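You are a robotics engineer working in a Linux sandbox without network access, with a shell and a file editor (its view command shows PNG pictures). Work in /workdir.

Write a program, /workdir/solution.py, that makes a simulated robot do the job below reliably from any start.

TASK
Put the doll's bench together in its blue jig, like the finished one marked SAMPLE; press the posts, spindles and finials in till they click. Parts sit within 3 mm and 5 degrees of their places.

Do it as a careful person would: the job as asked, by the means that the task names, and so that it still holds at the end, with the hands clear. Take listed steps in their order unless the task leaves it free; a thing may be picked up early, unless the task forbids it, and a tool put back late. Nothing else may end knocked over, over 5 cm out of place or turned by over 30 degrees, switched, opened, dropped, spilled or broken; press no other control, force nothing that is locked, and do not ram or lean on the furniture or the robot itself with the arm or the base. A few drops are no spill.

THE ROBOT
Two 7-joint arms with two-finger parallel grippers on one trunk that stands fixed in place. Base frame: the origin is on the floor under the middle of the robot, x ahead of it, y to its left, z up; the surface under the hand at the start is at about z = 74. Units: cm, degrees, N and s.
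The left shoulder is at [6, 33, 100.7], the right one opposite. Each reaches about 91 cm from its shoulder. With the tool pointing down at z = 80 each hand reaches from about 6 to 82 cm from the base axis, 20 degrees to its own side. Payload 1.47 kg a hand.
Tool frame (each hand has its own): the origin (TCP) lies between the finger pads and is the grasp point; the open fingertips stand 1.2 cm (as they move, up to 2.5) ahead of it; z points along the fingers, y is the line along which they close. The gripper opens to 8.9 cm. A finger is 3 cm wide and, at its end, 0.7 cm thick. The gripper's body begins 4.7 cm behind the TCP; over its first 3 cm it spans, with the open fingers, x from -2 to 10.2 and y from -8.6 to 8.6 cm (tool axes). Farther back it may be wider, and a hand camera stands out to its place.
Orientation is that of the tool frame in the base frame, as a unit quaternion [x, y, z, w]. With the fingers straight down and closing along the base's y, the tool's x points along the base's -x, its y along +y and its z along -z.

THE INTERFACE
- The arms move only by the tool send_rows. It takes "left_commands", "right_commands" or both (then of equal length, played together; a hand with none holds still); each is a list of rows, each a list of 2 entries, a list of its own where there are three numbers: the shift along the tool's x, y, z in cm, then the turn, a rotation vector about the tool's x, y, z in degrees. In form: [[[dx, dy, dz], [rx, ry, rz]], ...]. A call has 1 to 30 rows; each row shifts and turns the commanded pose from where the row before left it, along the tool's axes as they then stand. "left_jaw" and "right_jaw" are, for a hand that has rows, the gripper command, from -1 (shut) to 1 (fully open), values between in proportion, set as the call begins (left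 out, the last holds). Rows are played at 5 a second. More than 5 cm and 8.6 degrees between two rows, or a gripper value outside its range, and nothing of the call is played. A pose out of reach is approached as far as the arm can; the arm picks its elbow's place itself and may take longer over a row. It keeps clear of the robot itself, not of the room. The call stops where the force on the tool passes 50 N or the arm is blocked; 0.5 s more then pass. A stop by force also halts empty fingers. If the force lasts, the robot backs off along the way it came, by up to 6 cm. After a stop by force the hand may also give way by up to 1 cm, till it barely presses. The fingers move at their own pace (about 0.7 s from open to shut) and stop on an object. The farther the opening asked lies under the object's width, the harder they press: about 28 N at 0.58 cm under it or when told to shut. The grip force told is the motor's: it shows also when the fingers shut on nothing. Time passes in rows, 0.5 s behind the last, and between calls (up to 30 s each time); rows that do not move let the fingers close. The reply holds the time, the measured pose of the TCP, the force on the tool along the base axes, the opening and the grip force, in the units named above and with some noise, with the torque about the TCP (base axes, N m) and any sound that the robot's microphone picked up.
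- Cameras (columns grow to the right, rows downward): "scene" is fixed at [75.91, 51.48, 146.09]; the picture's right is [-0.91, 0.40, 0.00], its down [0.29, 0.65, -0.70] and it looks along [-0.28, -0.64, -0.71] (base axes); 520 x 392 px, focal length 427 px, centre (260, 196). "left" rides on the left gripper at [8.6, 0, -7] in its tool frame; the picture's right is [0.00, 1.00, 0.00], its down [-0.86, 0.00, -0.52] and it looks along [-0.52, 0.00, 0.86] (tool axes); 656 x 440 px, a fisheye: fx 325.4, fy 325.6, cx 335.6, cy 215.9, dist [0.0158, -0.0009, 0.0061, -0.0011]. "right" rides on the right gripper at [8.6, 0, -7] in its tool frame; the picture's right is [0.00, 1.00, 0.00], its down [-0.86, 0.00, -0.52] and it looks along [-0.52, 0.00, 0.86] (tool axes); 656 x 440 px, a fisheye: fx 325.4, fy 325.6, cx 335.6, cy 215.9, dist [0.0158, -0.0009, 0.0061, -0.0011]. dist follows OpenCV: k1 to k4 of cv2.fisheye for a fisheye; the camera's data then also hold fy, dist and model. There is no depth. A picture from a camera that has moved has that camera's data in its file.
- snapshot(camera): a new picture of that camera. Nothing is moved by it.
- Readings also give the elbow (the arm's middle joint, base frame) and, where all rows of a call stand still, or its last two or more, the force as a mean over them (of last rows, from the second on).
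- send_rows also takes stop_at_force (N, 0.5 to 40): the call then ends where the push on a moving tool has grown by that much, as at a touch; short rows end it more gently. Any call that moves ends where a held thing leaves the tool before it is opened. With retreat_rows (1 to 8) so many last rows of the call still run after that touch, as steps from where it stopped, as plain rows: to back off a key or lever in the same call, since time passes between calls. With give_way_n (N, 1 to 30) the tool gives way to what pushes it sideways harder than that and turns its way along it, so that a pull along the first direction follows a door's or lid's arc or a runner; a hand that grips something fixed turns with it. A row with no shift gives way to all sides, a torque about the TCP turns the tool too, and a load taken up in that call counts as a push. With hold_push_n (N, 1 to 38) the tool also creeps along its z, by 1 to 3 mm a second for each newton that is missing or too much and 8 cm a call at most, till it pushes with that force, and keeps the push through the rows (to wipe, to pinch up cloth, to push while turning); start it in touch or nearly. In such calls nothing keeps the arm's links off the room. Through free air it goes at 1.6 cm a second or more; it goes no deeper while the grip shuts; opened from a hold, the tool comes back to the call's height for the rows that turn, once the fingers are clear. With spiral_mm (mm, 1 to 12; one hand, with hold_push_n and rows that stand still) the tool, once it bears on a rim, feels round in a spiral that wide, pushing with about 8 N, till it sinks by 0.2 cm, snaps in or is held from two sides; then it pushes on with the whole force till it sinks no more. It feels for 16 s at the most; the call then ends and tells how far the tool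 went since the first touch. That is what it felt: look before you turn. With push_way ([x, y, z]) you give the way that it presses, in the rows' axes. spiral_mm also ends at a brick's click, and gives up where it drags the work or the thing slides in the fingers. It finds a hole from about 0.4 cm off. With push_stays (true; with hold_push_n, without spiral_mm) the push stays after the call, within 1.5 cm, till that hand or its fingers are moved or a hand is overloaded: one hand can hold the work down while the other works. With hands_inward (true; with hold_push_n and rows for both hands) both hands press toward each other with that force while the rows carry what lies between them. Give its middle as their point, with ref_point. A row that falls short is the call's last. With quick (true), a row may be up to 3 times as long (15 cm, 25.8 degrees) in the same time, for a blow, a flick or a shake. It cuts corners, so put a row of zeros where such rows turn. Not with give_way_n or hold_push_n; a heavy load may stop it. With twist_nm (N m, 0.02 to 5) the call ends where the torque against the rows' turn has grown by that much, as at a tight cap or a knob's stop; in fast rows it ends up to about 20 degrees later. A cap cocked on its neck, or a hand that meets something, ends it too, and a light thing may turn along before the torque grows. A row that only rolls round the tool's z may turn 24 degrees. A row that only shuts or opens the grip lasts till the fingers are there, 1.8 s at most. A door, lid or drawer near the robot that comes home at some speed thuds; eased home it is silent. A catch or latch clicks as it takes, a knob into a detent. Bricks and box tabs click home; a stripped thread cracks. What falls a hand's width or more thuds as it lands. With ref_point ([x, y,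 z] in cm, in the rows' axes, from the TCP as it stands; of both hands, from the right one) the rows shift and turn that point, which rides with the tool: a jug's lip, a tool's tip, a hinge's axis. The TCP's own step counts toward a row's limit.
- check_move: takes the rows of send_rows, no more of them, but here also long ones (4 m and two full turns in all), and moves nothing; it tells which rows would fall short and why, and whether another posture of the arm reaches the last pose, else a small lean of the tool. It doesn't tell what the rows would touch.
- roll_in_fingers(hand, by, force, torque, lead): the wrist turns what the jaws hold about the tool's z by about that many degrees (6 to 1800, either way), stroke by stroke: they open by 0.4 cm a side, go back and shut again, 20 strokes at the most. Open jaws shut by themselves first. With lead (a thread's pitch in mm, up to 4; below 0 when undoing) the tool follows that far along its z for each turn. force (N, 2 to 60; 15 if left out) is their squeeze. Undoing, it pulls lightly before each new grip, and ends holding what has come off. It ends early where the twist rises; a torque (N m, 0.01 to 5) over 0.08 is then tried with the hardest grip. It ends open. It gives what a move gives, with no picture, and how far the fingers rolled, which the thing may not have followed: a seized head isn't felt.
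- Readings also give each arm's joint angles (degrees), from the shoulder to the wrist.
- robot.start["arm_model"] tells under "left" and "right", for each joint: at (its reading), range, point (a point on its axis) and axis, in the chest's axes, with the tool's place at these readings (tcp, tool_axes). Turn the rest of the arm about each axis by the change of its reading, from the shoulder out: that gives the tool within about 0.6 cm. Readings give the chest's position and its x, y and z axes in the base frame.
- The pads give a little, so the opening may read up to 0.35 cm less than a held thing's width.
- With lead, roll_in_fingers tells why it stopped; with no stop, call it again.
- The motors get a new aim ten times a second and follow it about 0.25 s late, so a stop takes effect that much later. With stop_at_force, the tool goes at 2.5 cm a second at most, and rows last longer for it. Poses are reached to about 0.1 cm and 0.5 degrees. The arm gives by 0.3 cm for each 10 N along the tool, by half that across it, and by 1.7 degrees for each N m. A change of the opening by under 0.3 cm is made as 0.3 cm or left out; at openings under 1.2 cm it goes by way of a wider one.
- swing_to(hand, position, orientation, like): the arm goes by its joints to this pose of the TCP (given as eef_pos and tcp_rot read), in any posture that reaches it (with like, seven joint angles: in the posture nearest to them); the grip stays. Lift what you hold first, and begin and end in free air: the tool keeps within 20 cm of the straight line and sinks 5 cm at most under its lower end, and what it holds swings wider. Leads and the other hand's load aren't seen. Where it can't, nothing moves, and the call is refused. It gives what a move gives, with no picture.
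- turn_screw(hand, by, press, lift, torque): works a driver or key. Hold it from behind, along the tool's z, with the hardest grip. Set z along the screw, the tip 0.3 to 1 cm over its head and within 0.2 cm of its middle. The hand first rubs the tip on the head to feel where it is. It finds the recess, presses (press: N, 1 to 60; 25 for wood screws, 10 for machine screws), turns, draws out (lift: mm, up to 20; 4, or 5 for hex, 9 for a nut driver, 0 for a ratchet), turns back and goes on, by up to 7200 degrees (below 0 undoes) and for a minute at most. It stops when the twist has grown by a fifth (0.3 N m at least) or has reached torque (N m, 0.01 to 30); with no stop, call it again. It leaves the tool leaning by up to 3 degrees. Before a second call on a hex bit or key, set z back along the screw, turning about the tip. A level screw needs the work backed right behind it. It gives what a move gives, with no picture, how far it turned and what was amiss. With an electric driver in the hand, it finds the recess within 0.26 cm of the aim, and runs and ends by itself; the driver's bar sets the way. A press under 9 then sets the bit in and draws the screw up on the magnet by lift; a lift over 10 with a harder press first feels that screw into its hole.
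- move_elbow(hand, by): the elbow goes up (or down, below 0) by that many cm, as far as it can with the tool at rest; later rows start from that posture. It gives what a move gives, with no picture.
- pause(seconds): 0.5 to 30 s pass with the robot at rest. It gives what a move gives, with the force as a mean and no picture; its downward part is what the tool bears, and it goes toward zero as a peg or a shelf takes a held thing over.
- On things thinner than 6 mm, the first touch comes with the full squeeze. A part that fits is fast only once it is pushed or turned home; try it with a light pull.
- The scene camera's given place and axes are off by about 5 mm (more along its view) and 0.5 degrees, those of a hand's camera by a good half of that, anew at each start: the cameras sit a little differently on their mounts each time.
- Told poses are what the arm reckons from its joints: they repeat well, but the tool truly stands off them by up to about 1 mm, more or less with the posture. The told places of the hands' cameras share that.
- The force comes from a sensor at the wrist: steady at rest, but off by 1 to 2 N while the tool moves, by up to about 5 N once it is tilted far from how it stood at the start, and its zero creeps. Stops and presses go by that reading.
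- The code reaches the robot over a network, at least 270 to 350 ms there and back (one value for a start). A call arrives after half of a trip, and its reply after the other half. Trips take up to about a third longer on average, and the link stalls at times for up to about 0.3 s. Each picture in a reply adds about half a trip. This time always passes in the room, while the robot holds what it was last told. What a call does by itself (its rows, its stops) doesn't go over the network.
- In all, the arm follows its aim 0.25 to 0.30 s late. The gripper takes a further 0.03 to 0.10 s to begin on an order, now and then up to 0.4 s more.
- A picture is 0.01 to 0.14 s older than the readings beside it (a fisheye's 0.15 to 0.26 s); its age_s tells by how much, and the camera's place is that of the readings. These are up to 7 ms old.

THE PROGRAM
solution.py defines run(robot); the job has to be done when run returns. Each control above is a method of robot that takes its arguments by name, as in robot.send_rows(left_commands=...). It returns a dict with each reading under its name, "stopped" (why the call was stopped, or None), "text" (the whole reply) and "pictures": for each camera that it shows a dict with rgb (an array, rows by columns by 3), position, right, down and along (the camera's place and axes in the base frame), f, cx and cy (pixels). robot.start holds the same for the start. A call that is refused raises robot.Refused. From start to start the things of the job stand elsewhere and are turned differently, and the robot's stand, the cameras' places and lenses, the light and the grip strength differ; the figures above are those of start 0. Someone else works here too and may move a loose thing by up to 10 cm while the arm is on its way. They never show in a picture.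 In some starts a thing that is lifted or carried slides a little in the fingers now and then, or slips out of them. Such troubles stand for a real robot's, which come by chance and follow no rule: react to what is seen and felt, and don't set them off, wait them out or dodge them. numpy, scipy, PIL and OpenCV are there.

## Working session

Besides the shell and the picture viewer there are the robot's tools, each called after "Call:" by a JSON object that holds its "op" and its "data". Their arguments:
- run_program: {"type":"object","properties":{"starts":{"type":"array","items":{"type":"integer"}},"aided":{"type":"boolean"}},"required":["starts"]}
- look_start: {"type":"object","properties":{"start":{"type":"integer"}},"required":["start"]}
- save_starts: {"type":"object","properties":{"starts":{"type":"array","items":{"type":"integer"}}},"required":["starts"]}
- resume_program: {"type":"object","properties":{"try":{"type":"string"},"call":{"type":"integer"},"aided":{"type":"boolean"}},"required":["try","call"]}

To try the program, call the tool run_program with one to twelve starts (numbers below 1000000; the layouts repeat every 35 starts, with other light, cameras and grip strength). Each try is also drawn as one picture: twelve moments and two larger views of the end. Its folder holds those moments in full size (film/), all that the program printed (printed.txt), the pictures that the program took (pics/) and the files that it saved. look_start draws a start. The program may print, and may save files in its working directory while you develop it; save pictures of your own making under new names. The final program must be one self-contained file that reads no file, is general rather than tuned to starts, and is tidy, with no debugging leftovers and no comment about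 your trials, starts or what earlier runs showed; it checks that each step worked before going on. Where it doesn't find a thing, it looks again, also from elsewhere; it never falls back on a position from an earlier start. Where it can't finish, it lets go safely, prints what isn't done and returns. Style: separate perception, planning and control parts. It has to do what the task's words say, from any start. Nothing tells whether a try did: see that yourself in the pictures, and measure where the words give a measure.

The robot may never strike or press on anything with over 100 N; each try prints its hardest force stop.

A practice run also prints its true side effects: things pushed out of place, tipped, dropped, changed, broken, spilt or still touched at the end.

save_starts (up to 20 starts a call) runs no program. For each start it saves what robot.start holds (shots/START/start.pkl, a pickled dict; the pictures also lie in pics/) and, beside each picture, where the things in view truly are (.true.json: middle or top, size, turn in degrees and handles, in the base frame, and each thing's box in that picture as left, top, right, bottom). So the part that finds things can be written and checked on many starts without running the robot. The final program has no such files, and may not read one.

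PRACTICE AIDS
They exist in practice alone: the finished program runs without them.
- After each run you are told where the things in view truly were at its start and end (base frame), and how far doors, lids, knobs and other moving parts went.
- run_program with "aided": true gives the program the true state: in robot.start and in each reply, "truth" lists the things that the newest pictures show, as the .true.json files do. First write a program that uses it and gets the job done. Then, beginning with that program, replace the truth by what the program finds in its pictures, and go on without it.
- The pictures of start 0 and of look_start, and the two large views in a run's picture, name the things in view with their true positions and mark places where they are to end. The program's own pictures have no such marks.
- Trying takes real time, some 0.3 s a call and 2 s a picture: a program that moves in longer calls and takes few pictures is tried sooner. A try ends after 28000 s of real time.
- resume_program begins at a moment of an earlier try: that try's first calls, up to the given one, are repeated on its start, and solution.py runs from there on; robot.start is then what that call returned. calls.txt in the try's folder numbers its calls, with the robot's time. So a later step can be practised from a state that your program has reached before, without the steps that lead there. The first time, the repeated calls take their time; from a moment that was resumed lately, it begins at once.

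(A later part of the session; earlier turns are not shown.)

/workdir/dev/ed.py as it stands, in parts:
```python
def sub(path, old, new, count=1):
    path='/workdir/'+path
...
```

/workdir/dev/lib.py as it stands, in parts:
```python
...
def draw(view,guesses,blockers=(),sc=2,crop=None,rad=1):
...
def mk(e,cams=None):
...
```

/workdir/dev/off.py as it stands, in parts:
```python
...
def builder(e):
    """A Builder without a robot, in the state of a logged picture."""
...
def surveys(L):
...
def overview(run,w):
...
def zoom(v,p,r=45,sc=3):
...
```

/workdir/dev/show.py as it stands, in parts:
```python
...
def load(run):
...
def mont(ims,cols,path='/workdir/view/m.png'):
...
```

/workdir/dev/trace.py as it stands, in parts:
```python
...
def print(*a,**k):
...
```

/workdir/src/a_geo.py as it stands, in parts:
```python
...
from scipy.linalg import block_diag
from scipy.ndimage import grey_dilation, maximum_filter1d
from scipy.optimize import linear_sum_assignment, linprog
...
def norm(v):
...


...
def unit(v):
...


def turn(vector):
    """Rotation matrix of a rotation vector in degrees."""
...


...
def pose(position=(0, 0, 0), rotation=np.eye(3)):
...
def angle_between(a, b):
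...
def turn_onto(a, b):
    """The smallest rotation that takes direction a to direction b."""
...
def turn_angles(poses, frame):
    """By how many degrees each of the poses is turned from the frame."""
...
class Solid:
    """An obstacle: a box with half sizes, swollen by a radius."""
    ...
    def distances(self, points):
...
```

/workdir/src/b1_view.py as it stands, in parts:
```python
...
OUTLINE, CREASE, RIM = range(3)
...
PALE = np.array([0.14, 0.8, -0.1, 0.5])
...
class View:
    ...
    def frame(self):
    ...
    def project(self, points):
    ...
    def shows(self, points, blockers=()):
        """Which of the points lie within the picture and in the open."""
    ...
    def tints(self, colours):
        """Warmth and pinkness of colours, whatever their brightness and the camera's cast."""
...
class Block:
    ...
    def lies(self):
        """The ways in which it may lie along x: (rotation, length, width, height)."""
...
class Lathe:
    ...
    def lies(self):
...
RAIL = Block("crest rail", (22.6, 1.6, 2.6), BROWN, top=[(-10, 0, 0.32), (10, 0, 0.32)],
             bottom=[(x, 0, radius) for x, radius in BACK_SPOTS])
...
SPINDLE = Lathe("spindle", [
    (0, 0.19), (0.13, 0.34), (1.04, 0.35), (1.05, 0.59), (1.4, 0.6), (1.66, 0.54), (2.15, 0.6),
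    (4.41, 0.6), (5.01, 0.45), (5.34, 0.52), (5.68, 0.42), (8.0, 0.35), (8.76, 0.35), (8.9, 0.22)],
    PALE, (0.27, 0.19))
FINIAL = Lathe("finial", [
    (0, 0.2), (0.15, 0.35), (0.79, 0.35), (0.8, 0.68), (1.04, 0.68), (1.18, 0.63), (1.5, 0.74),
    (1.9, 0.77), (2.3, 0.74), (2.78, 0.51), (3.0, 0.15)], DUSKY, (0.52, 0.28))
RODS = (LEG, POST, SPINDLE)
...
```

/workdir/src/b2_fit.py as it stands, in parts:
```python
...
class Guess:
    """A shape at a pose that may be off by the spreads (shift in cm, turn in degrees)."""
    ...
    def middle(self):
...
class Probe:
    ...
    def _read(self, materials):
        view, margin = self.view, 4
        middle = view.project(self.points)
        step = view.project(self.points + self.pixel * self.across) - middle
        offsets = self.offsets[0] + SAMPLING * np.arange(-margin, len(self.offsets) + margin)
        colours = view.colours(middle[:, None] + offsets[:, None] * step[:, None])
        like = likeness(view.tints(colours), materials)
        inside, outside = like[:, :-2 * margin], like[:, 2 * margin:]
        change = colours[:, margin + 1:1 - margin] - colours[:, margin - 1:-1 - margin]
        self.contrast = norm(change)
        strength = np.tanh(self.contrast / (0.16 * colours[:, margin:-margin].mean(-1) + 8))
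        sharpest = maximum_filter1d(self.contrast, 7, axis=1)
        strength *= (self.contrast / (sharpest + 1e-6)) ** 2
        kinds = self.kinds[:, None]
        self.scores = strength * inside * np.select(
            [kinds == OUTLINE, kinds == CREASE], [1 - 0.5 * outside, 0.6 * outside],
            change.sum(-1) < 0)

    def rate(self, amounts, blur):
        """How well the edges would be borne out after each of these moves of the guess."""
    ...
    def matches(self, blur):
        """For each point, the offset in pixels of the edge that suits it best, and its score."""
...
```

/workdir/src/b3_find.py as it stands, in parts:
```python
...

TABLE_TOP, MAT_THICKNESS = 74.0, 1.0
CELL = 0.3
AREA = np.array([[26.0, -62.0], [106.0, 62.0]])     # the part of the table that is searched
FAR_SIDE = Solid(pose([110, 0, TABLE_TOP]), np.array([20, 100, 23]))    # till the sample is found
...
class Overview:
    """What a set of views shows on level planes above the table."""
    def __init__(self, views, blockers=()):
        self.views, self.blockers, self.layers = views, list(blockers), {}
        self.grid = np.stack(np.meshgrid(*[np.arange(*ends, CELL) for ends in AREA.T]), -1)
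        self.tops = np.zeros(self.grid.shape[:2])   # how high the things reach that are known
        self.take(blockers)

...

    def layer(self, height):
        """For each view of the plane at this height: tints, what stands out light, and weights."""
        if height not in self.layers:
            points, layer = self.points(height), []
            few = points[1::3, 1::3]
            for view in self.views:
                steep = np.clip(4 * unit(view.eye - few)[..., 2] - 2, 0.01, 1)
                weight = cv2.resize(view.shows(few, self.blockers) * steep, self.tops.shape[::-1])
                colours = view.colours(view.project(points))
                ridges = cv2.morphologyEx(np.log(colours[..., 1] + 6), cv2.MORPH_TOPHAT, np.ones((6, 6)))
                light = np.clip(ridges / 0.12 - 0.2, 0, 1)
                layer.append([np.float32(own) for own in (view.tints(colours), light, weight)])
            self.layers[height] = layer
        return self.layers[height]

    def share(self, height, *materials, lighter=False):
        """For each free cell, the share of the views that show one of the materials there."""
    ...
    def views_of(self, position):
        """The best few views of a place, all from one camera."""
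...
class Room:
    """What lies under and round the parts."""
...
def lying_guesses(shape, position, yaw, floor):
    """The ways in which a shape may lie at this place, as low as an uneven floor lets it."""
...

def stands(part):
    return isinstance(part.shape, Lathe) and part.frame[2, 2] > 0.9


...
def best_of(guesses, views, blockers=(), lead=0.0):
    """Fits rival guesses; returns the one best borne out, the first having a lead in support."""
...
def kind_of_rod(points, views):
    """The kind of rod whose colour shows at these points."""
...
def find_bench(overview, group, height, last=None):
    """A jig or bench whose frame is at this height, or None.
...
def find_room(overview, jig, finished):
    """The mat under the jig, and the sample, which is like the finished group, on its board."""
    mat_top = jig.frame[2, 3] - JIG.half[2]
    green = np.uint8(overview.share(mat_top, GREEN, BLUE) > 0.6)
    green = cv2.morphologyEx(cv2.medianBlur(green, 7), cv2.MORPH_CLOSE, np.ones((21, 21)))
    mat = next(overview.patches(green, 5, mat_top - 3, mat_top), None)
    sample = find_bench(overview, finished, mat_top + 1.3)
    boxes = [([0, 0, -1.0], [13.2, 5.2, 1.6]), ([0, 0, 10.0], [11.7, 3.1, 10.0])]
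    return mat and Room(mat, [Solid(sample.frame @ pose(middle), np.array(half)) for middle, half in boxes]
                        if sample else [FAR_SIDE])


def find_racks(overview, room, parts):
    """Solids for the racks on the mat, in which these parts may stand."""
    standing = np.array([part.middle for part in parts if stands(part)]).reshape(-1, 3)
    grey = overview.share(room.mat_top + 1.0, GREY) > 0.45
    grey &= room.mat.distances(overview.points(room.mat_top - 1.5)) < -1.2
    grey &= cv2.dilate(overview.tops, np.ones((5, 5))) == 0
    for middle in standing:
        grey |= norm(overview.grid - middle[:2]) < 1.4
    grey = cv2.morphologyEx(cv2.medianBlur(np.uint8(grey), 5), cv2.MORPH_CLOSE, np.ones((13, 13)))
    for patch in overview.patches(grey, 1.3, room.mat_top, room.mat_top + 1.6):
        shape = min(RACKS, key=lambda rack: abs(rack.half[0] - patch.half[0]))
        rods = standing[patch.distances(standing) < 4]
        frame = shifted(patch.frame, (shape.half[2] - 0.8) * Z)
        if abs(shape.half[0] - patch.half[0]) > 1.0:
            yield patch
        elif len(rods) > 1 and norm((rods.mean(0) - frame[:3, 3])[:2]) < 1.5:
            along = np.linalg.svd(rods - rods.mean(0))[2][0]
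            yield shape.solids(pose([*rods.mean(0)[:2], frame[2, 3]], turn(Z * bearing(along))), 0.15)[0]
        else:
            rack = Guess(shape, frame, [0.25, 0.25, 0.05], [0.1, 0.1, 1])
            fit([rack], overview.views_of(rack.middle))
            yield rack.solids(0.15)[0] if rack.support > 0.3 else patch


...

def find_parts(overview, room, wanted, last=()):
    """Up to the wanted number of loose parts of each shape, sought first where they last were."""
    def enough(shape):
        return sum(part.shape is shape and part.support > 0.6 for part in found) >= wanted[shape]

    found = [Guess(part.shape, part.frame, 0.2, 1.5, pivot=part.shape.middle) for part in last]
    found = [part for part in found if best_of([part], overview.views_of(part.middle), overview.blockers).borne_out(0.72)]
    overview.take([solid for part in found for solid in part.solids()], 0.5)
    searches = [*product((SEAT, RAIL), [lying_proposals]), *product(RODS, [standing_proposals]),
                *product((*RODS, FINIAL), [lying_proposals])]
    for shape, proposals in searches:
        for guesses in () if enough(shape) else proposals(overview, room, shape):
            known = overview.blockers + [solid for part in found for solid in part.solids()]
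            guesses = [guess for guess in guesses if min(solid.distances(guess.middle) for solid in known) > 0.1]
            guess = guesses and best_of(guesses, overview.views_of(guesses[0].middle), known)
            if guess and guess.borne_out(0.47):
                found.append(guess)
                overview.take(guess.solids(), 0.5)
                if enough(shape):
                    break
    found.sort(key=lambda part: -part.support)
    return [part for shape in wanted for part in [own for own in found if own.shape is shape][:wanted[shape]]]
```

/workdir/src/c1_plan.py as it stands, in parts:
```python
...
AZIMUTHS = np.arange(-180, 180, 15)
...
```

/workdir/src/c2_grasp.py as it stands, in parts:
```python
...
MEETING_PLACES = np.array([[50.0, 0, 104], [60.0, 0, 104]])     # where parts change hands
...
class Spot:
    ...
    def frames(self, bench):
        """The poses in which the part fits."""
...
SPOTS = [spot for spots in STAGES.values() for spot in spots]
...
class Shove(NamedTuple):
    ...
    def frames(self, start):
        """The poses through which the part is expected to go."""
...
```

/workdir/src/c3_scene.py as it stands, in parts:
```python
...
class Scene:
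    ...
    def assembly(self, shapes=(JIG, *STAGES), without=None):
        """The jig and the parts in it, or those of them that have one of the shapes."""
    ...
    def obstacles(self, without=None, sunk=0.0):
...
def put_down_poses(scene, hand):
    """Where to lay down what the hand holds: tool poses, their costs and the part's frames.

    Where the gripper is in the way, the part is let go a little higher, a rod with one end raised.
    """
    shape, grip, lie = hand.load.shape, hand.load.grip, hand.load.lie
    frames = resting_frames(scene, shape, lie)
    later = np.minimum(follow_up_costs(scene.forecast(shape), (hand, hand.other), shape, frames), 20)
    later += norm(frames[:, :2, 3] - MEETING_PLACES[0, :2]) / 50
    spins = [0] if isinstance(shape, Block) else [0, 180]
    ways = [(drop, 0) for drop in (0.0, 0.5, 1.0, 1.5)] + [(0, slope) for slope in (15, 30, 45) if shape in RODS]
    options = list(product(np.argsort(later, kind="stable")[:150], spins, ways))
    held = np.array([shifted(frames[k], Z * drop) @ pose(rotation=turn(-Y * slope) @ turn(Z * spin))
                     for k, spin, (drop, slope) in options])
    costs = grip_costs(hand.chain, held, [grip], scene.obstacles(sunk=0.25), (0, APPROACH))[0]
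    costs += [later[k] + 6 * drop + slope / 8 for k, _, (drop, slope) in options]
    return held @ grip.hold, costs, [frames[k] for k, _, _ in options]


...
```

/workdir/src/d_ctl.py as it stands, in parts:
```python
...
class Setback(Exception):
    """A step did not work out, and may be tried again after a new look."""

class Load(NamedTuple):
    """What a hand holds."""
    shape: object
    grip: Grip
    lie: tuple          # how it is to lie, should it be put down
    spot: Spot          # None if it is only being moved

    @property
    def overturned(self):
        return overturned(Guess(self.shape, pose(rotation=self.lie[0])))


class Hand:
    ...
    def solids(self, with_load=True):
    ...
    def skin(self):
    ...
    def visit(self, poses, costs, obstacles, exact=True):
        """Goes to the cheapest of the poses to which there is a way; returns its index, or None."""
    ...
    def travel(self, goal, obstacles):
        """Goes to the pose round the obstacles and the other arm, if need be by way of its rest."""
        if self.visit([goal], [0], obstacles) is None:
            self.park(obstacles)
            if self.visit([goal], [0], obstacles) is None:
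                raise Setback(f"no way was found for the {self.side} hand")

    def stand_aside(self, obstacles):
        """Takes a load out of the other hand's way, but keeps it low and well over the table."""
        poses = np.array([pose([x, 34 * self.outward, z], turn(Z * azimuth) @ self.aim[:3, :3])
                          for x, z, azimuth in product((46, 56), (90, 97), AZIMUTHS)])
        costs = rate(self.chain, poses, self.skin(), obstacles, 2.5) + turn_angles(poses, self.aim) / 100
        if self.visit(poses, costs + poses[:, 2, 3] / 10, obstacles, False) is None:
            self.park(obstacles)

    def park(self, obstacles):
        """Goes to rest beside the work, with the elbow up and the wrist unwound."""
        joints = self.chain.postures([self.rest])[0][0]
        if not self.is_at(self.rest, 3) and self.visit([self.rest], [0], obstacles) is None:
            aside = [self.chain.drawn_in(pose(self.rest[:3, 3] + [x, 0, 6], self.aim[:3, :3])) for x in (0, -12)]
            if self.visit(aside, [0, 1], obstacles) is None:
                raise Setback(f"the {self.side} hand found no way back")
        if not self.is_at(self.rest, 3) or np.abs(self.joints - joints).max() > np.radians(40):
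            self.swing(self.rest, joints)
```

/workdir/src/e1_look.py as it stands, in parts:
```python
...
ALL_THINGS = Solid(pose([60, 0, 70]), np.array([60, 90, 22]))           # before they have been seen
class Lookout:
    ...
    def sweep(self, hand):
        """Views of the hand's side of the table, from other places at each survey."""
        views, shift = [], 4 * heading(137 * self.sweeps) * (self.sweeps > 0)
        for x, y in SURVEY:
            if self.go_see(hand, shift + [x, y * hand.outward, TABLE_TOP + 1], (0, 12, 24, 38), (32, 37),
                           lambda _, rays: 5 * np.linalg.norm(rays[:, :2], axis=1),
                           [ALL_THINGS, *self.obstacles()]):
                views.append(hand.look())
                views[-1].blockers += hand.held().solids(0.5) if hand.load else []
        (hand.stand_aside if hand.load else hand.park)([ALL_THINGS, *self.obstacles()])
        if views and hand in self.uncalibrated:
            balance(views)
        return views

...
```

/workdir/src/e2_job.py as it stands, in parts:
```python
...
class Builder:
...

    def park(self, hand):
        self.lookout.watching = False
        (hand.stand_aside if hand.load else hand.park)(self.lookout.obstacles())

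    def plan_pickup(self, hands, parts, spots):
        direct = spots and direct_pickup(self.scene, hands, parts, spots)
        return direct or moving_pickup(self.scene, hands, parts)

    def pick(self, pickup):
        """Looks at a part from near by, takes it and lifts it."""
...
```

View /workdir/view/m.png

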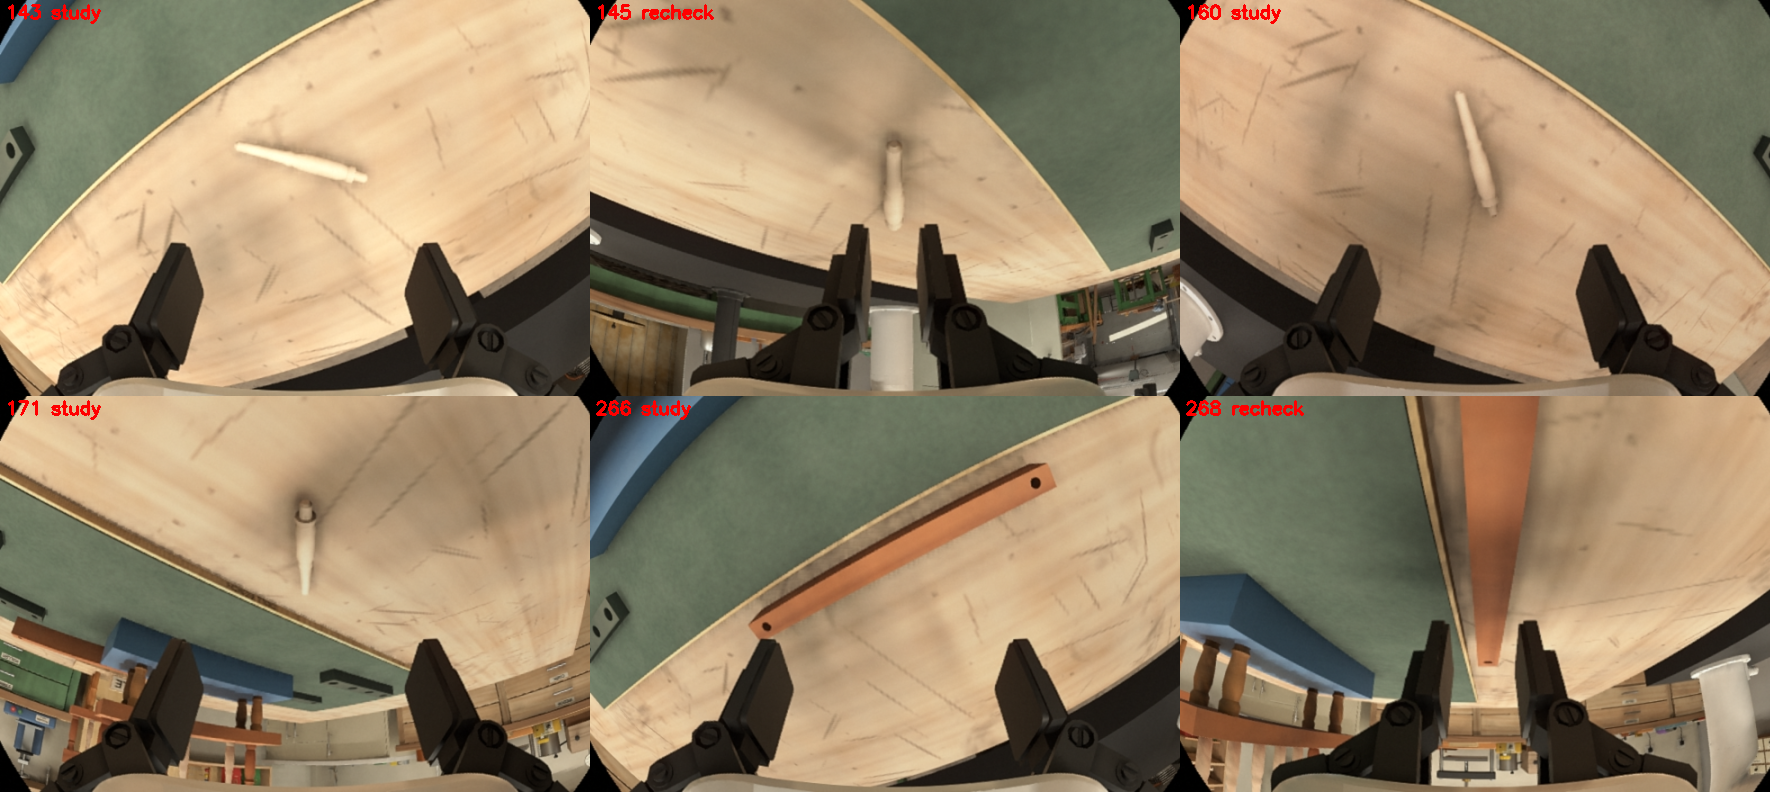

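```bash
cd /workdir/dev && cat > t30.py <<'E'
from off import *
ims=[]
for run,p in (('26_80',[56.9,24.7,80.1]),('26_86',[62.6,-0.7,82.8])):
    b,o=overview(run,1); p=np.array(p)
    V=sorted([v for v in o.views if v.shows(p[None])[0]],key=lambda v:norm(v.eye-p))[:5]
    ims+=[zoom(v,p,60,3) for v in V]
    L=load(run); print([t for t in L[surveys(L)[1][1]]['truth'] if 'leg' in t['name'] and 'jig' not in t['name']])
mont(ims,5)
E
python3 t30.py; cd ..; grep -B14 -A3 'found no way back' runs/026_start78/detail.txt runs/026_start85/detail.txt | cut -d- -f2- | cut -c1-230
```

```text
[{'name': 'doll bench leg', 'centre': [55.0, 29.2, 79.4], 'size': [1.6, 1.6, 8.9], 'yaw': -90.0, 'tilt': 0, 'foot_top_z': [75.0, 83.9]}, {'name': 'doll bench leg', 'centre': [56.8, 24.7, 80.1], 'size': [1.6, 1.6, 8.9], 'yaw': -88.0, 'tilt': 28, 'foot_top_z': [75.7, 84.4]}, {'name': 'doll bench leg', 'centre': [55.0, 20.4, 79.4], 'size': [1.6, 1.6, 8.9], 'yaw': -90.0, 'tilt': 0, 'foot_top_z': [75.0, 83.9]}, {'name': 'doll bench leg', 'centre': [55.0, 16.0, 79.4], 'size': [1.6, 1.6, 8.9], 'yaw': -90.0, 'tilt': 0, 'foot_top_z': [75.0, 83.9]}]
[{'name': 'doll bench leg', 'centre': [55.0, 34.2, 79.4], 'size': [1.6, 1.6, 8.9], 'yaw': -90.0, 'tilt': 0, 'foot_top_z': [75.0, 83.9]}, {'name': 'doll bench leg', 'centre': [55.0, 29.8, 79.4], 'size': [1.6, 1.6, 8.9], 'yaw': -90.0, 'tilt': 0, 'foot_top_z': [75.0, 83.9]}, {'name': 'doll bench leg', 'centre': [62.6, -0.7, 82.8], 'size': [1.6, 1.6, 8.9], 'yaw': -166.0, 'tilt': 0, 'foot_top_z': [78.4, 87.3]}, {'name': 'doll bench leg', 'centre': [55.0, 21.0, 79.4], 'size': [1.6, 1.6, 8.9], 'yaw': -90.0, 'tilt': 0, 'foot_top_z': [75.0, 83.9]}]
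STEP 51 t1789.3
      l t1799.1 n30 p[ 53.66   0.26 100.06] e[ 0.18  0.14 -0.18] a[-0.1 -0.  -0. ] F[ 0.   0.  -0.4] g2.66   
      l t1802.0 n10 p[ 51.89  -7.18 100.09] e[ 0.12  0.14 -0.15] a[-0.2  0.1  0.2] F[-0.1 -0.2  0. ] g2.66   
HANDOVER 0.3 [ 50.   0. 104.] yaw -60.0 tilt 30.0
      r t1803.5 n1 p[ 56.01 -54.98 100.69] e[0.03 0.02 0.  ] a[ 0.  -0.1  0. ] F[0.6 0.5 0.2] g4.33 [-0.03370786516853941]  
      r t1808.5 n20 p[ 50.21   0.26 111.1 ] e[ 0.11  0.09 -0.06] a[-0.1 -0.  -0.1] F[ 0.7  0.8 -0.1] g4.33   
      picture 221 follow right
  refit follow moved [ 0.23  0.02 -0.07] turn 0.9 sup 0.93 n80
      r t1810.3 n2 p[ 50.54   0.22 111.07] e[ 0.11  0.06 -0.02] a[-0.2 -0.1 -0.1] F[0.4 0.8 0.1] g4.33   
      r t1814.0 n13 p[ 50.46   0.2  106.03] e[ 0.1   0.04 -0.06] a[-0.2 -0.1 -0.1] F[0.7 0.6 0.2] g4.33 [4]  
      r t1815.4 n1 p[ 50.46   0.2  106.12] e[0.1  0.04 0.03] a[-0.4  0.3  0.2] F[1.  0.6 0.3] g1.70 [-1.0]  
      l t1816.7 n1 p[ 51.9   -7.23 100.1 ] e[ 0.13  0.09 -0.14] a[-0.3  0.1 -0.1] F[-0.3  0.1  0.6] g3.66 [-0.1685393258426966]  
      l t1818.8 n6 p[ 47.85 -10.05 100.81] e[ 0.13  0.11 -0.18] a[-0.3  0.1 -0.1] F[-0.5  0.2  0.4] g3.66   
STEP 52 t1818.8
runs/026_start78/detail.txt:>>>> Setback: the left hand found no way back
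      r t1830.4 n30 p[ 47.17 -23.69 115.88] e[-0.17  0.05 -0.24] a[ 0.3 -0.4 -0.3] F[ 0.8  0.4 -0.3] g1.63   
      r t1837.0 n28 p[ 45.94 -33.83  89.64] e[-0.06  0.17 -0.36] a[ 0.2 -0.3 -0.3] F[ 0.9  0.6 -0.1] g1.63   
      r t1838.5 n3 p[ 45.96 -33.83  89.68] e[-0.04  0.17 -0.32] a[ 0.1 -0.5 -0.3] F[ 0.7  0.2 -0.3] g1.63   
-
      r t1974.8 n8 p[62.97 12.89 96.97] e[ 0.01 -0.1  -0.02] a[-0.   0.   0.2] F[ 0.1 -0.5 -0.4] g1.48   
      picture 240 measure right
      picture 241 measure left
  measure views 2 base 0.92 n847 [62.56  2.   76.57] yaw -90.1 tilt 0.2 part 0.73 n64 rel [ 0.   -0.    1.02] yaw 60.0 tilt 0.2 rival 0 ['0.73', '0.76']
  miss [[0.0, 0.01, 0.08]]
      r t1979.3 n12 p[62.98 12.9  96.06] e[ 0.02 -0.09  0.8 ] a[-0.  -0.2  0.1] F[ 0.1 -0.5  1.2] g1.48 [3] row 10 (right hand): F; row's line, as far along as the tool got 
  lower 3 N depth 0.68 [ 0.1 -0.5  1.2] False
      r t1980.6 n1 p[62.98 12.9  96.05] e[ 0.02 -0.09 -0.  ] a[-0.  -0.2  0.1] F[ 0.2 -0.6  0. ] g2.92 [-0.33932584269662913]  
      r t1982.6 n4 p[62.96 12.89 99.55] e[ 0.  -0.1 -0. ] a[ 0.3  0.  -0. ] F[-0.1  0.  -0.3] g2.92   
      picture 242 judge right
      picture 243 judge left
  judge views 2 base 0.93 n746 [62.55  2.02 76.57] yaw -90.1 tilt 0.3 part 1.00 n122 rel [-0.02  0.01  0.11] yaw -0.1 tilt 0.2 rival 0 ['1.00', '0.98']
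STEP 57 t1982.6
PRESS t1983 left cost 1.2 lean 0 15
runs/026_start78/detail.txt:>>>> Setback: the right hand found no way back
      r t1993.6 n7 p[ 62.9   12.99 103.03] e[-0.06  0.1  -0.02] a[0. 0. 0.] F[-0.1 -0.5 -0.5] g2.92 [12]  
      l t2000.7 n30 p[ 56.03  54.93 100.76] e[ 0.03 -0.07  0.07] a[-0.  -0.   0.2] F[ 0.7 -0.6  1.2] g8.84   
      l t2001.9 n1 p[ 56.01  54.96 100.71] e[ 0.01 -0.04  0.02] a[ 0.1 -0.   0.1] F[ 0.8 -0.3  0.7] g8.84   
-
      r t1681.2 n8 p[62.92 12.92 97.03] e[0.26 0.06 0.07] a[ 0.  -0.  -0.5] F[0.1 0.  0.2] g1.44   
      picture 202 measure right
      picture 203 measure left
  measure views 2 base 0.87 n1084 [62.56  1.99 76.67] yaw -90.2 tilt 0.2 part 0.50 n38 rel [-0.05  0.04  1.15] yaw 59.3 tilt 0.1 rival 0 ['0.50', '0.50']
  miss [[-0.04, -0.05, -0.05]]
      r t1685.8 n13 p[62.93 12.9  95.96] e[0.27 0.04 0.86] a[ 0.  -0.1 -0.3] F[0.  0.1 1.6] g1.44 [3] row 11 (right hand): F; row's line, as far along as the tool got 
  lower 3 N depth 0.71 [0.  0.1 1.6] False
      r t1687.0 n1 p[62.92 12.9  95.95] e[ 0.26  0.04 -0.01] a[ 0.  -0.1 -0.3] F[0.  0.1 0.6] g2.92 [-0.33932584269662913]  
      r t1689.1 n4 p[62.92 12.88 99.49] e[0.26 0.02 0.03] a[ 0.  -0.1 -0.3] F[0.1 0.2 0.3] g2.92   
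      picture 204 judge right
      picture 205 judge left
  judge views 2 base 0.92 n852 [62.54  1.99 76.67] yaw -90.2 tilt 0.2 part 0.85 n108 rel [-0.02  0.02  0.13] yaw 0.0 tilt 0.3 rival 0 ['0.85', '0.32']
STEP 54 t1689.1
PRESS t1689 left cost 1.2 lean 0 15
runs/026_start85/detail.txt:>>>> Setback: the right hand found no way back
      r t1700.1 n7 p[ 62.97  12.86 102.93] e[ 0.05 -0.02 -0.06] a[ 0.   0.1 -0. ] F[0.1 0.1 0.1] g2.92 [12]  
      l t1707.0 n29 p[ 56.02  54.95 100.61] e[ 0.02 -0.05 -0.08] a[-0.1  0.1  0.2] F[0.  0.2 0.5] g8.88   
      r t1713.7 n29 p[ 55.94 -54.99 100.38] e[-0.04  0.01 -0.31] a[ 0.3  0.3 -0.1] F[-0.1  0.   0.3] g2.92   
```

View /workdir/view/m.png

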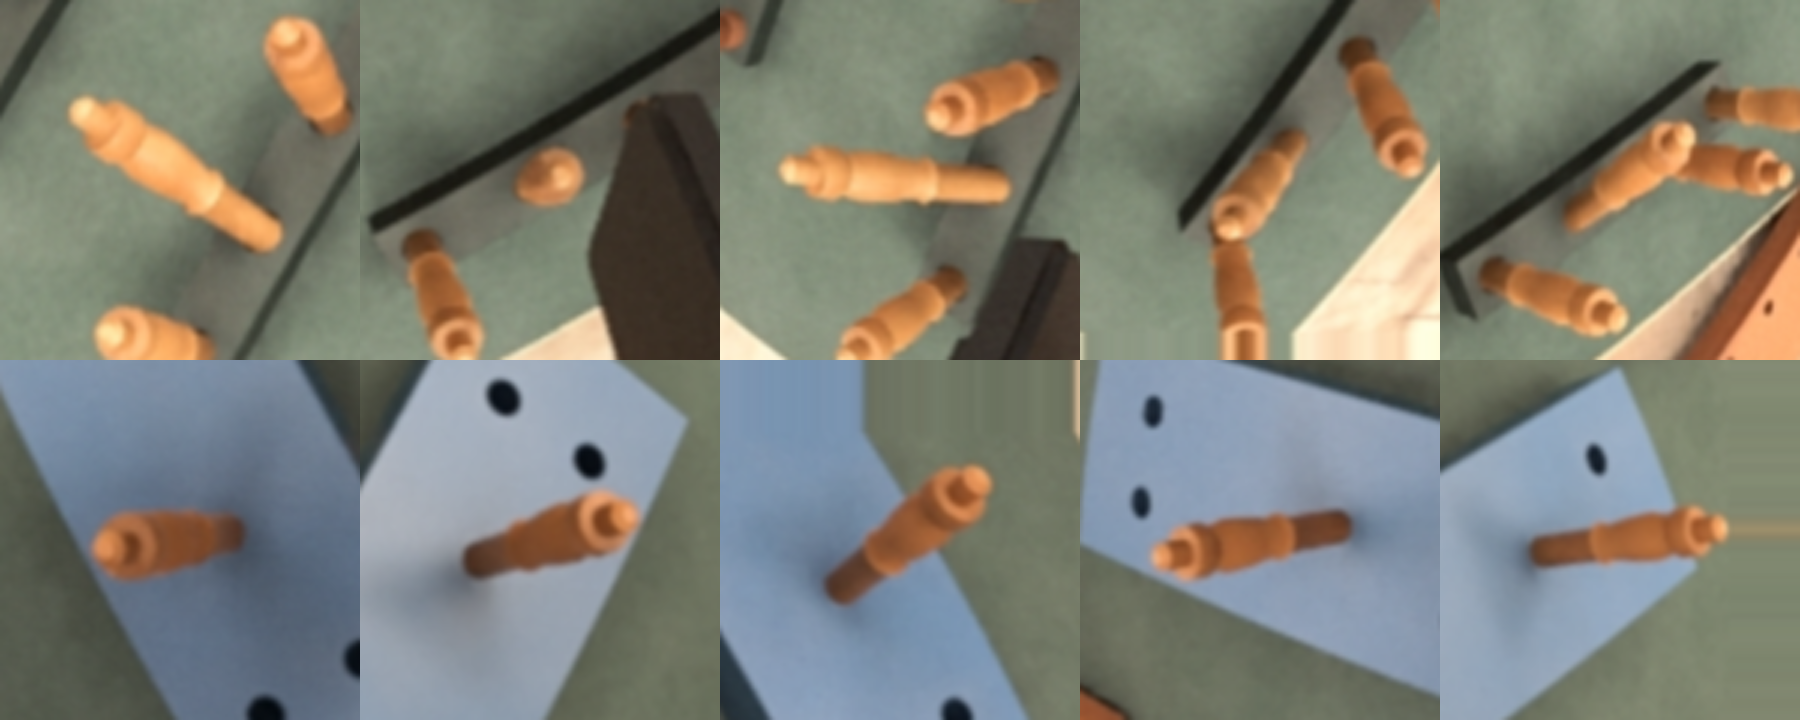

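```bash
cd /workdir/dev && cat > t30.py <<'E'
from off import *
ims=[]
for run,w in (('26_91',5),('26_92',5)):
    b,o=overview(run,w); s=b.scene
    wanted=Counter({SPINDLE:3}); t=time.time()
    P=find_parts(o,s.room,wanted); print(time.time()-t,[(p.middle.round(1),round(p.support,2)) for p in P])
    for p in P:
        if p.middle[0]>85: ims+=[draw(v,[p],o.blockers,3,(600,450)) for v in o.views_of(p.middle)[:2]]
mont(ims,2)
E
python3 t30.py
```

```text
1.9500887393951416 [(array([ 67.9, -43.1,  79.6]), np.float64(0.86)), (array([ 67.9, -34.3,  79.6]), np.float64(0.8)), (array([ 67.9, -38.7,  79.6]), np.float64(0.8))]
19.057193756103516 [(array([95. , 10.4, 77.6]), np.float64(0.65)), (array([45.9,  6.3, 74.6]), np.float64(0.59)), (array([94.2,  9.4, 78.8]), np.float64(0.54))]
```

View /workdir/view/m.png

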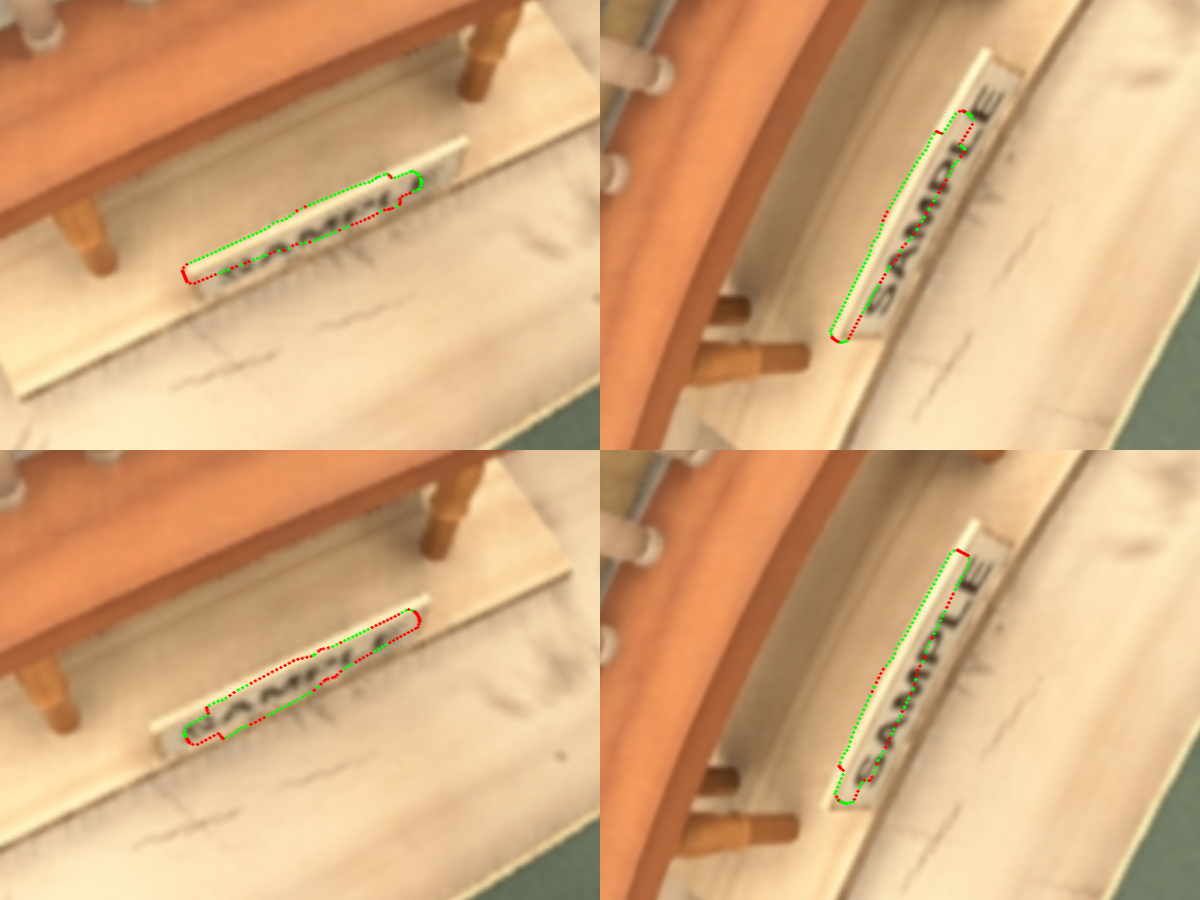

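```bash
cd /workdir/dev && python3 - <<'E'
from ed import *
sub('src/a_geo.py','from scipy.ndimage import grey_dilation, maximum_filter1d','from scipy.ndimage import grey_dilation, label, maximum_filter1d')
# pale parts: lighter than what is behind
sub('src/b2_fit.py','''        kinds = self.kinds[:, None]
        self.scores = strength * inside * np.select(
            [kinds == OUTLINE, kinds == CREASE], [1 - 0.5 * outside, 0.6 * outside],
            change.sum(-1) < 0)
''','''        kinds, lighter = self.kinds[:, None], change.sum(-1) < 0
        alike = outside * ~(lighter & (materials == PALE).all(-1))     # pale wood outshines the table
        self.scores = strength * inside * np.select(
            [kinds == OUTLINE, kinds == CREASE], [1 - 0.5 * alike, 0.6 * outside], lighter)
''')
sub('src/b3_find.py','''        self.views, self.blockers, self.layers = views, list(blockers), {}
''','''        self.views, self.blockers = views, list(blockers)
        self.layer = lru_cache(maxsize=10)(self._layer)
''')
sub('src/b3_find.py','''    def layer(self, height):
        """For each view of the plane at this height: tints, what stands out light, and weights."""
        if height not in self.layers:
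            points, layer = self.points(height), []
            few = points[1::3, 1::3]
            for view in self.views:
                steep = np.clip(4 * unit(view.eye - few)[..., 2] - 2, 0.01, 1)
                weight = cv2.resize(view.shows(few, self.blockers) * steep, self.tops.shape[::-1])
                colours = view.colours(view.project(points))
                ridges = cv2.morphologyEx(np.log(colours[..., 1] + 6), cv2.MORPH_TOPHAT, np.ones((6, 6)))
                light = np.clip(ridges / 0.12 - 0.2, 0, 1)
                layer.append([np.float32(own) for own in (view.tints(colours), light, weight)])
            self.layers[height] = layer
        return self.layers[height]
''','''    def _layer(self, height):
        """For each view of the plane at this height: tints, what stands out light, and weights."""
        points, layer = self.points(height), []
        few = points[1::3, 1::3]
        for view in self.views:
            steep = np.clip(4 * unit(view.eye - few)[..., 2] - 2, 0.01, 1)
            weight = cv2.resize(view.shows(few, self.blockers) * steep, self.tops.shape[::-1])
            colours = view.colours(view.project(points))
            ridges = cv2.morphologyEx(np.log(colours[..., 1] + 6), cv2.MORPH_TOPHAT, np.ones((6, 6)))
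            light = np.clip(ridges / 0.12 - 0.2, 0, 1)
            layer.append([np.float32(own) for own in (view.tints(colours), light, weight)])
        return layer
''')
sub('src/b3_find.py','''def stands(part):
    return isinstance(part.shape, Lathe) and part.frame[2, 2] > 0.9''','''def stands(part):
    return isinstance(part.shape, Lathe) and part.frame[2, 2] > 0.7''')
sub('src/b3_find.py','''    """The mat under the jig, and the sample, which is like the finished group, on its board."""''','''    """The mat under the jig, and the sample, which is like the finished group, with board and sign."""''')
sub('src/b3_find.py','''    boxes = [([0, 0, -1.0], [13.2, 5.2, 1.6]), ([0, 0, 10.0], [11.7, 3.1, 10.0])]
    return mat and Room(mat, [Solid(sample.frame @ pose(middle), np.array(half)) for middle, half in boxes]
                        if sample else [FAR_SIDE])
''','''    fixtures = [Solid(sample.frame @ pose(middle), np.array(half))
                for middle, half in SAMPLE_BOXES] if sample else [FAR_SIDE]
    return mat and Room(replace(mat, half=mat.half + [MAT_RIM, MAT_RIM, 0]), fixtures)
''')
sub('src/b3_find.py','TABLE_TOP, MAT_THICKNESS = 74.0, 1.0\n','''TABLE_TOP, MAT_THICKNESS, MAT_RIM = 74.0, 1.0, 0.5
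SAMPLE_BOXES = [([0, 0, -1.0], [13.2, 5.2, 1.6]), ([0, 0, 10.0], [11.7, 3.1, 10.0]),
                ([0, -4.8, 0.5], [6.0, 0.6, 1.9])]      # middles and half sizes
''')
sub('src/b3_find.py','''    grey &= room.mat.distances(overview.points(room.mat_top - 1.5)) < -1.2
''','''    grey &= room.mat.distances(overview.points(room.mat_top - 1.5)) < -1.45
''')
sub('src/b3_find.py','''def find_parts(''','''def leaning_proposals(overview, room, shape):
    """For each body of the shape's colour that is left over in space, guesses at how it stands there."""
    heights = room.mat_top + np.arange(0.6, 20, 1.1)
    shares = np.array([cv2.morphologyEx(overview.share(height, shape.material), cv2.MORPH_TOPHAT, np.ones((15, 15)))
                       for height in heights])
    bodies = label(shares > 0.7, np.ones((3, 3, 3)))[0]
    rotation, length = shape.lies()[0][:2]
    for body in np.argsort(-np.bincount(bodies.ravel()))[1:9]:
        levels, rows, columns = np.nonzero(bodies == body)
        points = np.column_stack([overview.grid[rows, columns], heights[levels]])
        along = np.linalg.svd(points - points.mean(0), full_matrices=False)[2][0]
        low, high = np.percentile((points - points.mean(0)) @ along, [1, 99])
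        middle = points.mean(0) + along * (low + high) / 2
        if 0.5 < (high - low) / length < 1.5 and (shape not in RODS or kind_of_rod(
                middle + np.linspace(-2, 2, 7)[:, None] * along, overview.views_of(middle)) is shape):
            turns = [turn_onto(X, way * along) @ turn(X * roll) for way in (1, -1)
                     for roll in range(0, 360, 30 if isinstance(shape, Block) else 360)]
            yield [Guess(shape, pose(middle, own @ rotation) @ pose(-shape.middle), [0.9, 0.35, 0.35],
                         [12, 45 / length, 45 / length], own, shape.middle) for own in turns]


def find_parts(''')
sub('src/b3_find.py','''                *product((*RODS, FINIAL), [lying_proposals])]''','''                *product((*RODS, FINIAL), [lying_proposals]), *product((*RODS, RAIL), [leaning_proposals])]''')
# a way back
sub('src/d_ctl.py','''class Load(NamedTuple):''','''class NoWay(Setback):
    """No free path was found for a hand."""


class Load(NamedTuple):''')
sub('src/d_ctl.py','''raise Setback(f"no way was found for the {self.side} hand")''','''raise NoWay(f"no way was found for the {self.side} hand")''')
sub('src/d_ctl.py','''raise Setback(f"the {self.side} hand found no way back")''','''raise NoWay(f"the {self.side} hand found no way back")''')
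sub('src/d_ctl.py','''    def stand_aside(self, obstacles):
        """Takes a load out of the other hand's way, but keeps it low and well over the table."""
        poses = np.array([pose([x, 34 * self.outward, z], turn(Z * azimuth) @ self.aim[:3, :3])
                          for x, z, azimuth in product((46, 56), (90, 97), AZIMUTHS)])
        costs = rate(self.chain, poses, self.skin(), obstacles, 2.5) + turn_angles(poses, self.aim) / 100
        if self.visit(poses, costs + poses[:, 2, 3] / 10, obstacles, False) is None:
            self.park(obstacles)
''','''    def stand_aside(self, obstacles):
        """Gets out of the other hand's way; a load is kept low and well over the table."""
        if self.load:
            poses = np.array([pose([x, 34 * self.outward, z], turn(Z * azimuth) @ self.aim[:3, :3])
                              for x, z, azimuth in product((46, 56), (90, 97), AZIMUTHS)])
            costs = rate(self.chain, poses, self.skin(), obstacles, 2.5) + turn_angles(poses, self.aim) / 100
            if self.visit(poses, costs + poses[:, 2, 3] / 10, obstacles, False) is not None:
                return
        self.park(obstacles)
''')
sub('src/e1_look.py','''        (hand.stand_aside if hand.load else hand.park)([ALL_THINGS, *self.obstacles()])''','''        hand.stand_aside([ALL_THINGS, *self.obstacles()])''')
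sub('src/e2_job.py','''    def park(self, hand):
        self.lookout.watching = False
        (hand.stand_aside if hand.load else hand.park)(self.lookout.obstacles())
''','''    def park(self, hand):
        """Takes a hand out of the way, after the other one if that blocks it."""
        self.lookout.watching, obstacles = False, self.lookout.obstacles()
        try:
            hand.stand_aside(obstacles)
        except NoWay:
            hand.other.stand_aside(obstacles)
            hand.stand_aside(obstacles)
''')
sub('src/c3_scene.py','''    later += norm(frames[:, :2, 3] - MEETING_PLACES[0, :2]) / 50
''','''    later += norm(frames[:, :2, 3] - MEETING_PLACES[0, :2]) / 50
    later += 2 * (shape is SPINDLE) * (frames[:, 2, 3] < scene.room.mat_top)    # it shows best on the mat
''')
E
grep -n "room.mat.distances\|ALL_THINGS" ../src/*.py | head
cat > t31.py <<'E'
from off import *
def renew(s):
    s.room.mat.half[:2]+=0.5
    f=s.room.fixtures
    if f[0].half[0]<15: F=f[0].frame@pose([0,0,1.0]); f.append(Solid(F@pose(SAMPLE_BOXES[2][0]),np.array(SAMPLE_BOXES[2][1])))
for a in sys.argv[1:]:
    run,ws=a.split(':'); L=load(run); G=surveys(L)
    for w in eval(ws):
        g=G[w]; b=builder(L[g[-1]]); cams={h.side:h.camera for h in b.hands}; s=b.scene
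        if int(run.split('_')[0])<27: renew(s)
        V=[mk(L[k],cams) for k in g]; bench=find_bench(Overview(V),s.assembly(),s.bench[2,3],s.bench); s.bench=bench.frame
        o=Overview(V,bench.solids()+s.room.fixtures)
        wanted=Counter(x.shape for x in SPOTS if x not in s.placed); t=time.time()
        P=find_parts(o,s.room,wanted,s.loose)
        T={tuple(t['centre']):t for k in g for t in L[k].get('truth') or []}
        print(run,w,'t%.0f'%(time.time()-t),'missing',sum(wanted.values())-len(P))
        for p in P:
            if not(stands(p) and abs(p.middle[2]-79.5)<0.4) and p.shape in RODS or not T or min(norm(np.array(list(T))-p.middle))>0.3:
                print('   ',p.shape.name,p.middle.round(1),'tilt %.0f sup %.2f'%(angle_between(p.frame[:3,2],Z),p.support),T and [(t['centre'],t['tilt']) for t in [min(T.values(),key=lambda t:norm(t['centre']-p.middle))]],flush=True)
E
(OMP_NUM_THREADS=1 python3 t31.py 26_80:[1,2,3] 26_86:[1,2,3] > ../view/a.txt 2>&1 &) ; OMP_NUM_THREADS=1 python3 t31.py "26_91:[5,6,7,8]" "26_92:[3,4,5,6]"; cat ../view/a.txt
```

```text
../src/b3_find.py:201:    grey &= room.mat.distances(overview.points(room.mat_top - 1.5)) < -1.45
../src/e1_look.py:8:ALL_THINGS = Solid(pose([60, 0, 70]), np.array([60, 90, 22]))           # before they have been seen
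../src/e1_look.py:21:        return self.scene.obstacles() if self.scene.room else [ALL_THINGS, FAR_SIDE]
../src/e1_look.py:54:                           [ALL_THINGS, *self.obstacles()]):
../src/e1_look.py:57:        hand.stand_aside([ALL_THINGS, *self.obstacles()])
26_91 5 t5 missing 0
    spindle [ 77.  -10.3  75.8] tilt 92 sup 0.80 [([77.0, -10.4, 75.6], 90)]
26_91 6 t21 missing 0
    spindle [80.7 -1.1 75.1] tilt 90 sup 0.50 [([80.2, 6.7, 76.3], 0)]
26_91 7 t19 missing 0
    spindle [42.4  5.8 74.7] tilt 90 sup 0.52 [([42.4, 6.0, 74.6], 90)]
26_91 8 t4 missing 0
    spindle [42.5  5.9 74.7] tilt 89 sup 0.80 [([42.4, 6.0, 74.6], 90)]
26_92 3 t0 missing 0
    spindle [45.7  6.2 74.8] tilt 89 sup 0.85 [([45.7, 6.3, 74.6], 90)]
26_92 4 t0 missing 0
    spindle [45.7  6.2 74.9] tilt 90 sup 0.70 [([45.7, 6.3, 74.6], 90)]
26_92 5 t5 missing 0
    spindle [45.8  6.2 74.8] tilt 90 sup 0.89 [([45.7, 6.3, 74.6], 90)]
26_92 6 t4 missing 0
    spindle [45.7  6.2 74.7] tilt 89 sup 0.91 [([45.7, 6.3, 74.6], 90)]
```

```bash
cd /workdir/dev && cat ../view/a.txt; cat > t30.py <<'E'
from off import *
ims=[]
for run,w in (('26_91',6),('26_91',7)):
    b,o=overview(run,w); s=b.scene
    G=list(lying_guesses(SPINDLE,[42.4,6.0],90,s.room.floor)); V=o.views_of(G[0].middle); g=best_of(G,V); print([(x.middle.round(1),x.support) for x in G])
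    ims+=[draw(v,[g],o.blockers,3,(450,300)) for v in V]+[zoom(V[0],g.middle,50,3)]
    for z in (74.6,):
        sh=o.share(z,PALE,lighter=True); print(o.matches(sh,8.9,1.1,0.2)); 
        for v in V: print(v.colours(v.project(g.middle+np.array([[0,0,0.3],[1.5,0,0],[-1.5,0,0]]))).round())
mont(ims,4)
E
python3 t30.py
```

```text
26_80 1 t12 missing 1
26_80 2 t15 missing 1
26_80 3 t12 missing 1
26_86 1 t11 missing 1
26_86 2 t13 missing 1
26_86 3 t14 missing 1
[(array([42.3,  6. , 74.9]), np.float64(0.3922018348623853)), (array([42.2,  6.1, 74.8]), np.float64(0.3486238532110092))]
[(array([26. , 61.9]), np.float64(126.06741573033707)), (array([94.7, 45.4]), np.float64(126.06741573033707)), (array([ 85.7, -55.4]), np.float64(126.06741573033707)), (array([42.2,  4.6]), np.float64(140.89887640449436)), (array([43.7,  7. ]), np.float64(96.40449438202246)), (array([28.4, 61.9]), np.float64(88.98876404494382)), (array([ 80.6, -19.4]), np.float64(88.98876404494382)), (array([30.8, 56.8]), np.float64(133.48314606741573)), (array([26.9, 59.5]), np.float64(0.0)), (array([77.3, 13.6]), np.float64(118.65168539325842)), (array([ 80.6, -17. ]), np.float64(88.98876404494382)), (array([ 83.3, -52.7]), np.float64(133.48314606741573)), (array([52.7, 34.3]), np.float64(0.0)), (array([42.8, 19. ]), np.float64(81.57303370786516)), (array([104.6,   2.8]), np.float64(0.0)), (array([104.9,   2.8]), np.float64(0.0))]
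[[216. 209. 185.]
 [193. 177. 151.]
 [202. 186. 159.]]
[[233. 247. 236.]
 [213. 197. 167.]
 [228. 221. 193.]]
[[233. 226. 199.]
 [146. 130. 106.]
 [224. 208. 178.]]
[(array([42.4,  5.8, 74.7]), np.float64(0.5242966751918159)), (array([42.6,  6. , 74.8]), np.float64(0.45430809399477806))]
[(array([ 85.7, -55.4]), np.float64(126.06741573033707)), (array([31.4, 57.4]), np.float64(163.14606741573033)), (array([95. , 44.8]), np.float64(126.06741573033707)), (array([42.5,  6.7]), np.float64(88.98876404494382)), (array([77.3, 13.6]), np.float64(103.82022471910112)), (array([105.8,  57.4]), np.float64(0.0)), (array([41. ,  5.5]), np.float64(118.65168539325842)), (array([28.4, 61.3]), np.float64(96.40449438202246)), (array([47.6, 57.4]), np.float64(0.0)), (array([ 45.5, -51.8]), np.float64(170.56179775280899)), (array([ 80.9, -27.2]), np.float64(103.82022471910112)), (array([ 47.3, -52.1]), np.float64(0.0)), (array([50.9, 57.7]), np.float64(7.415730337078651)), (array([ 80.3, -13.1]), np.float64(96.40449438202246)), (array([105.2,   5.5]), np.float64(0.0)), (array([105.5,   5.5]), np.float64(0.0))]
[[235. 251. 239.]
 [222. 208. 179.]
 [230. 218. 188.]]
[[255. 255. 242.]
 [225. 205. 176.]
 [240. 223. 191.]]
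[[243. 246. 224.]
 [196. 178. 152.]
 [226. 212. 180.]]
```

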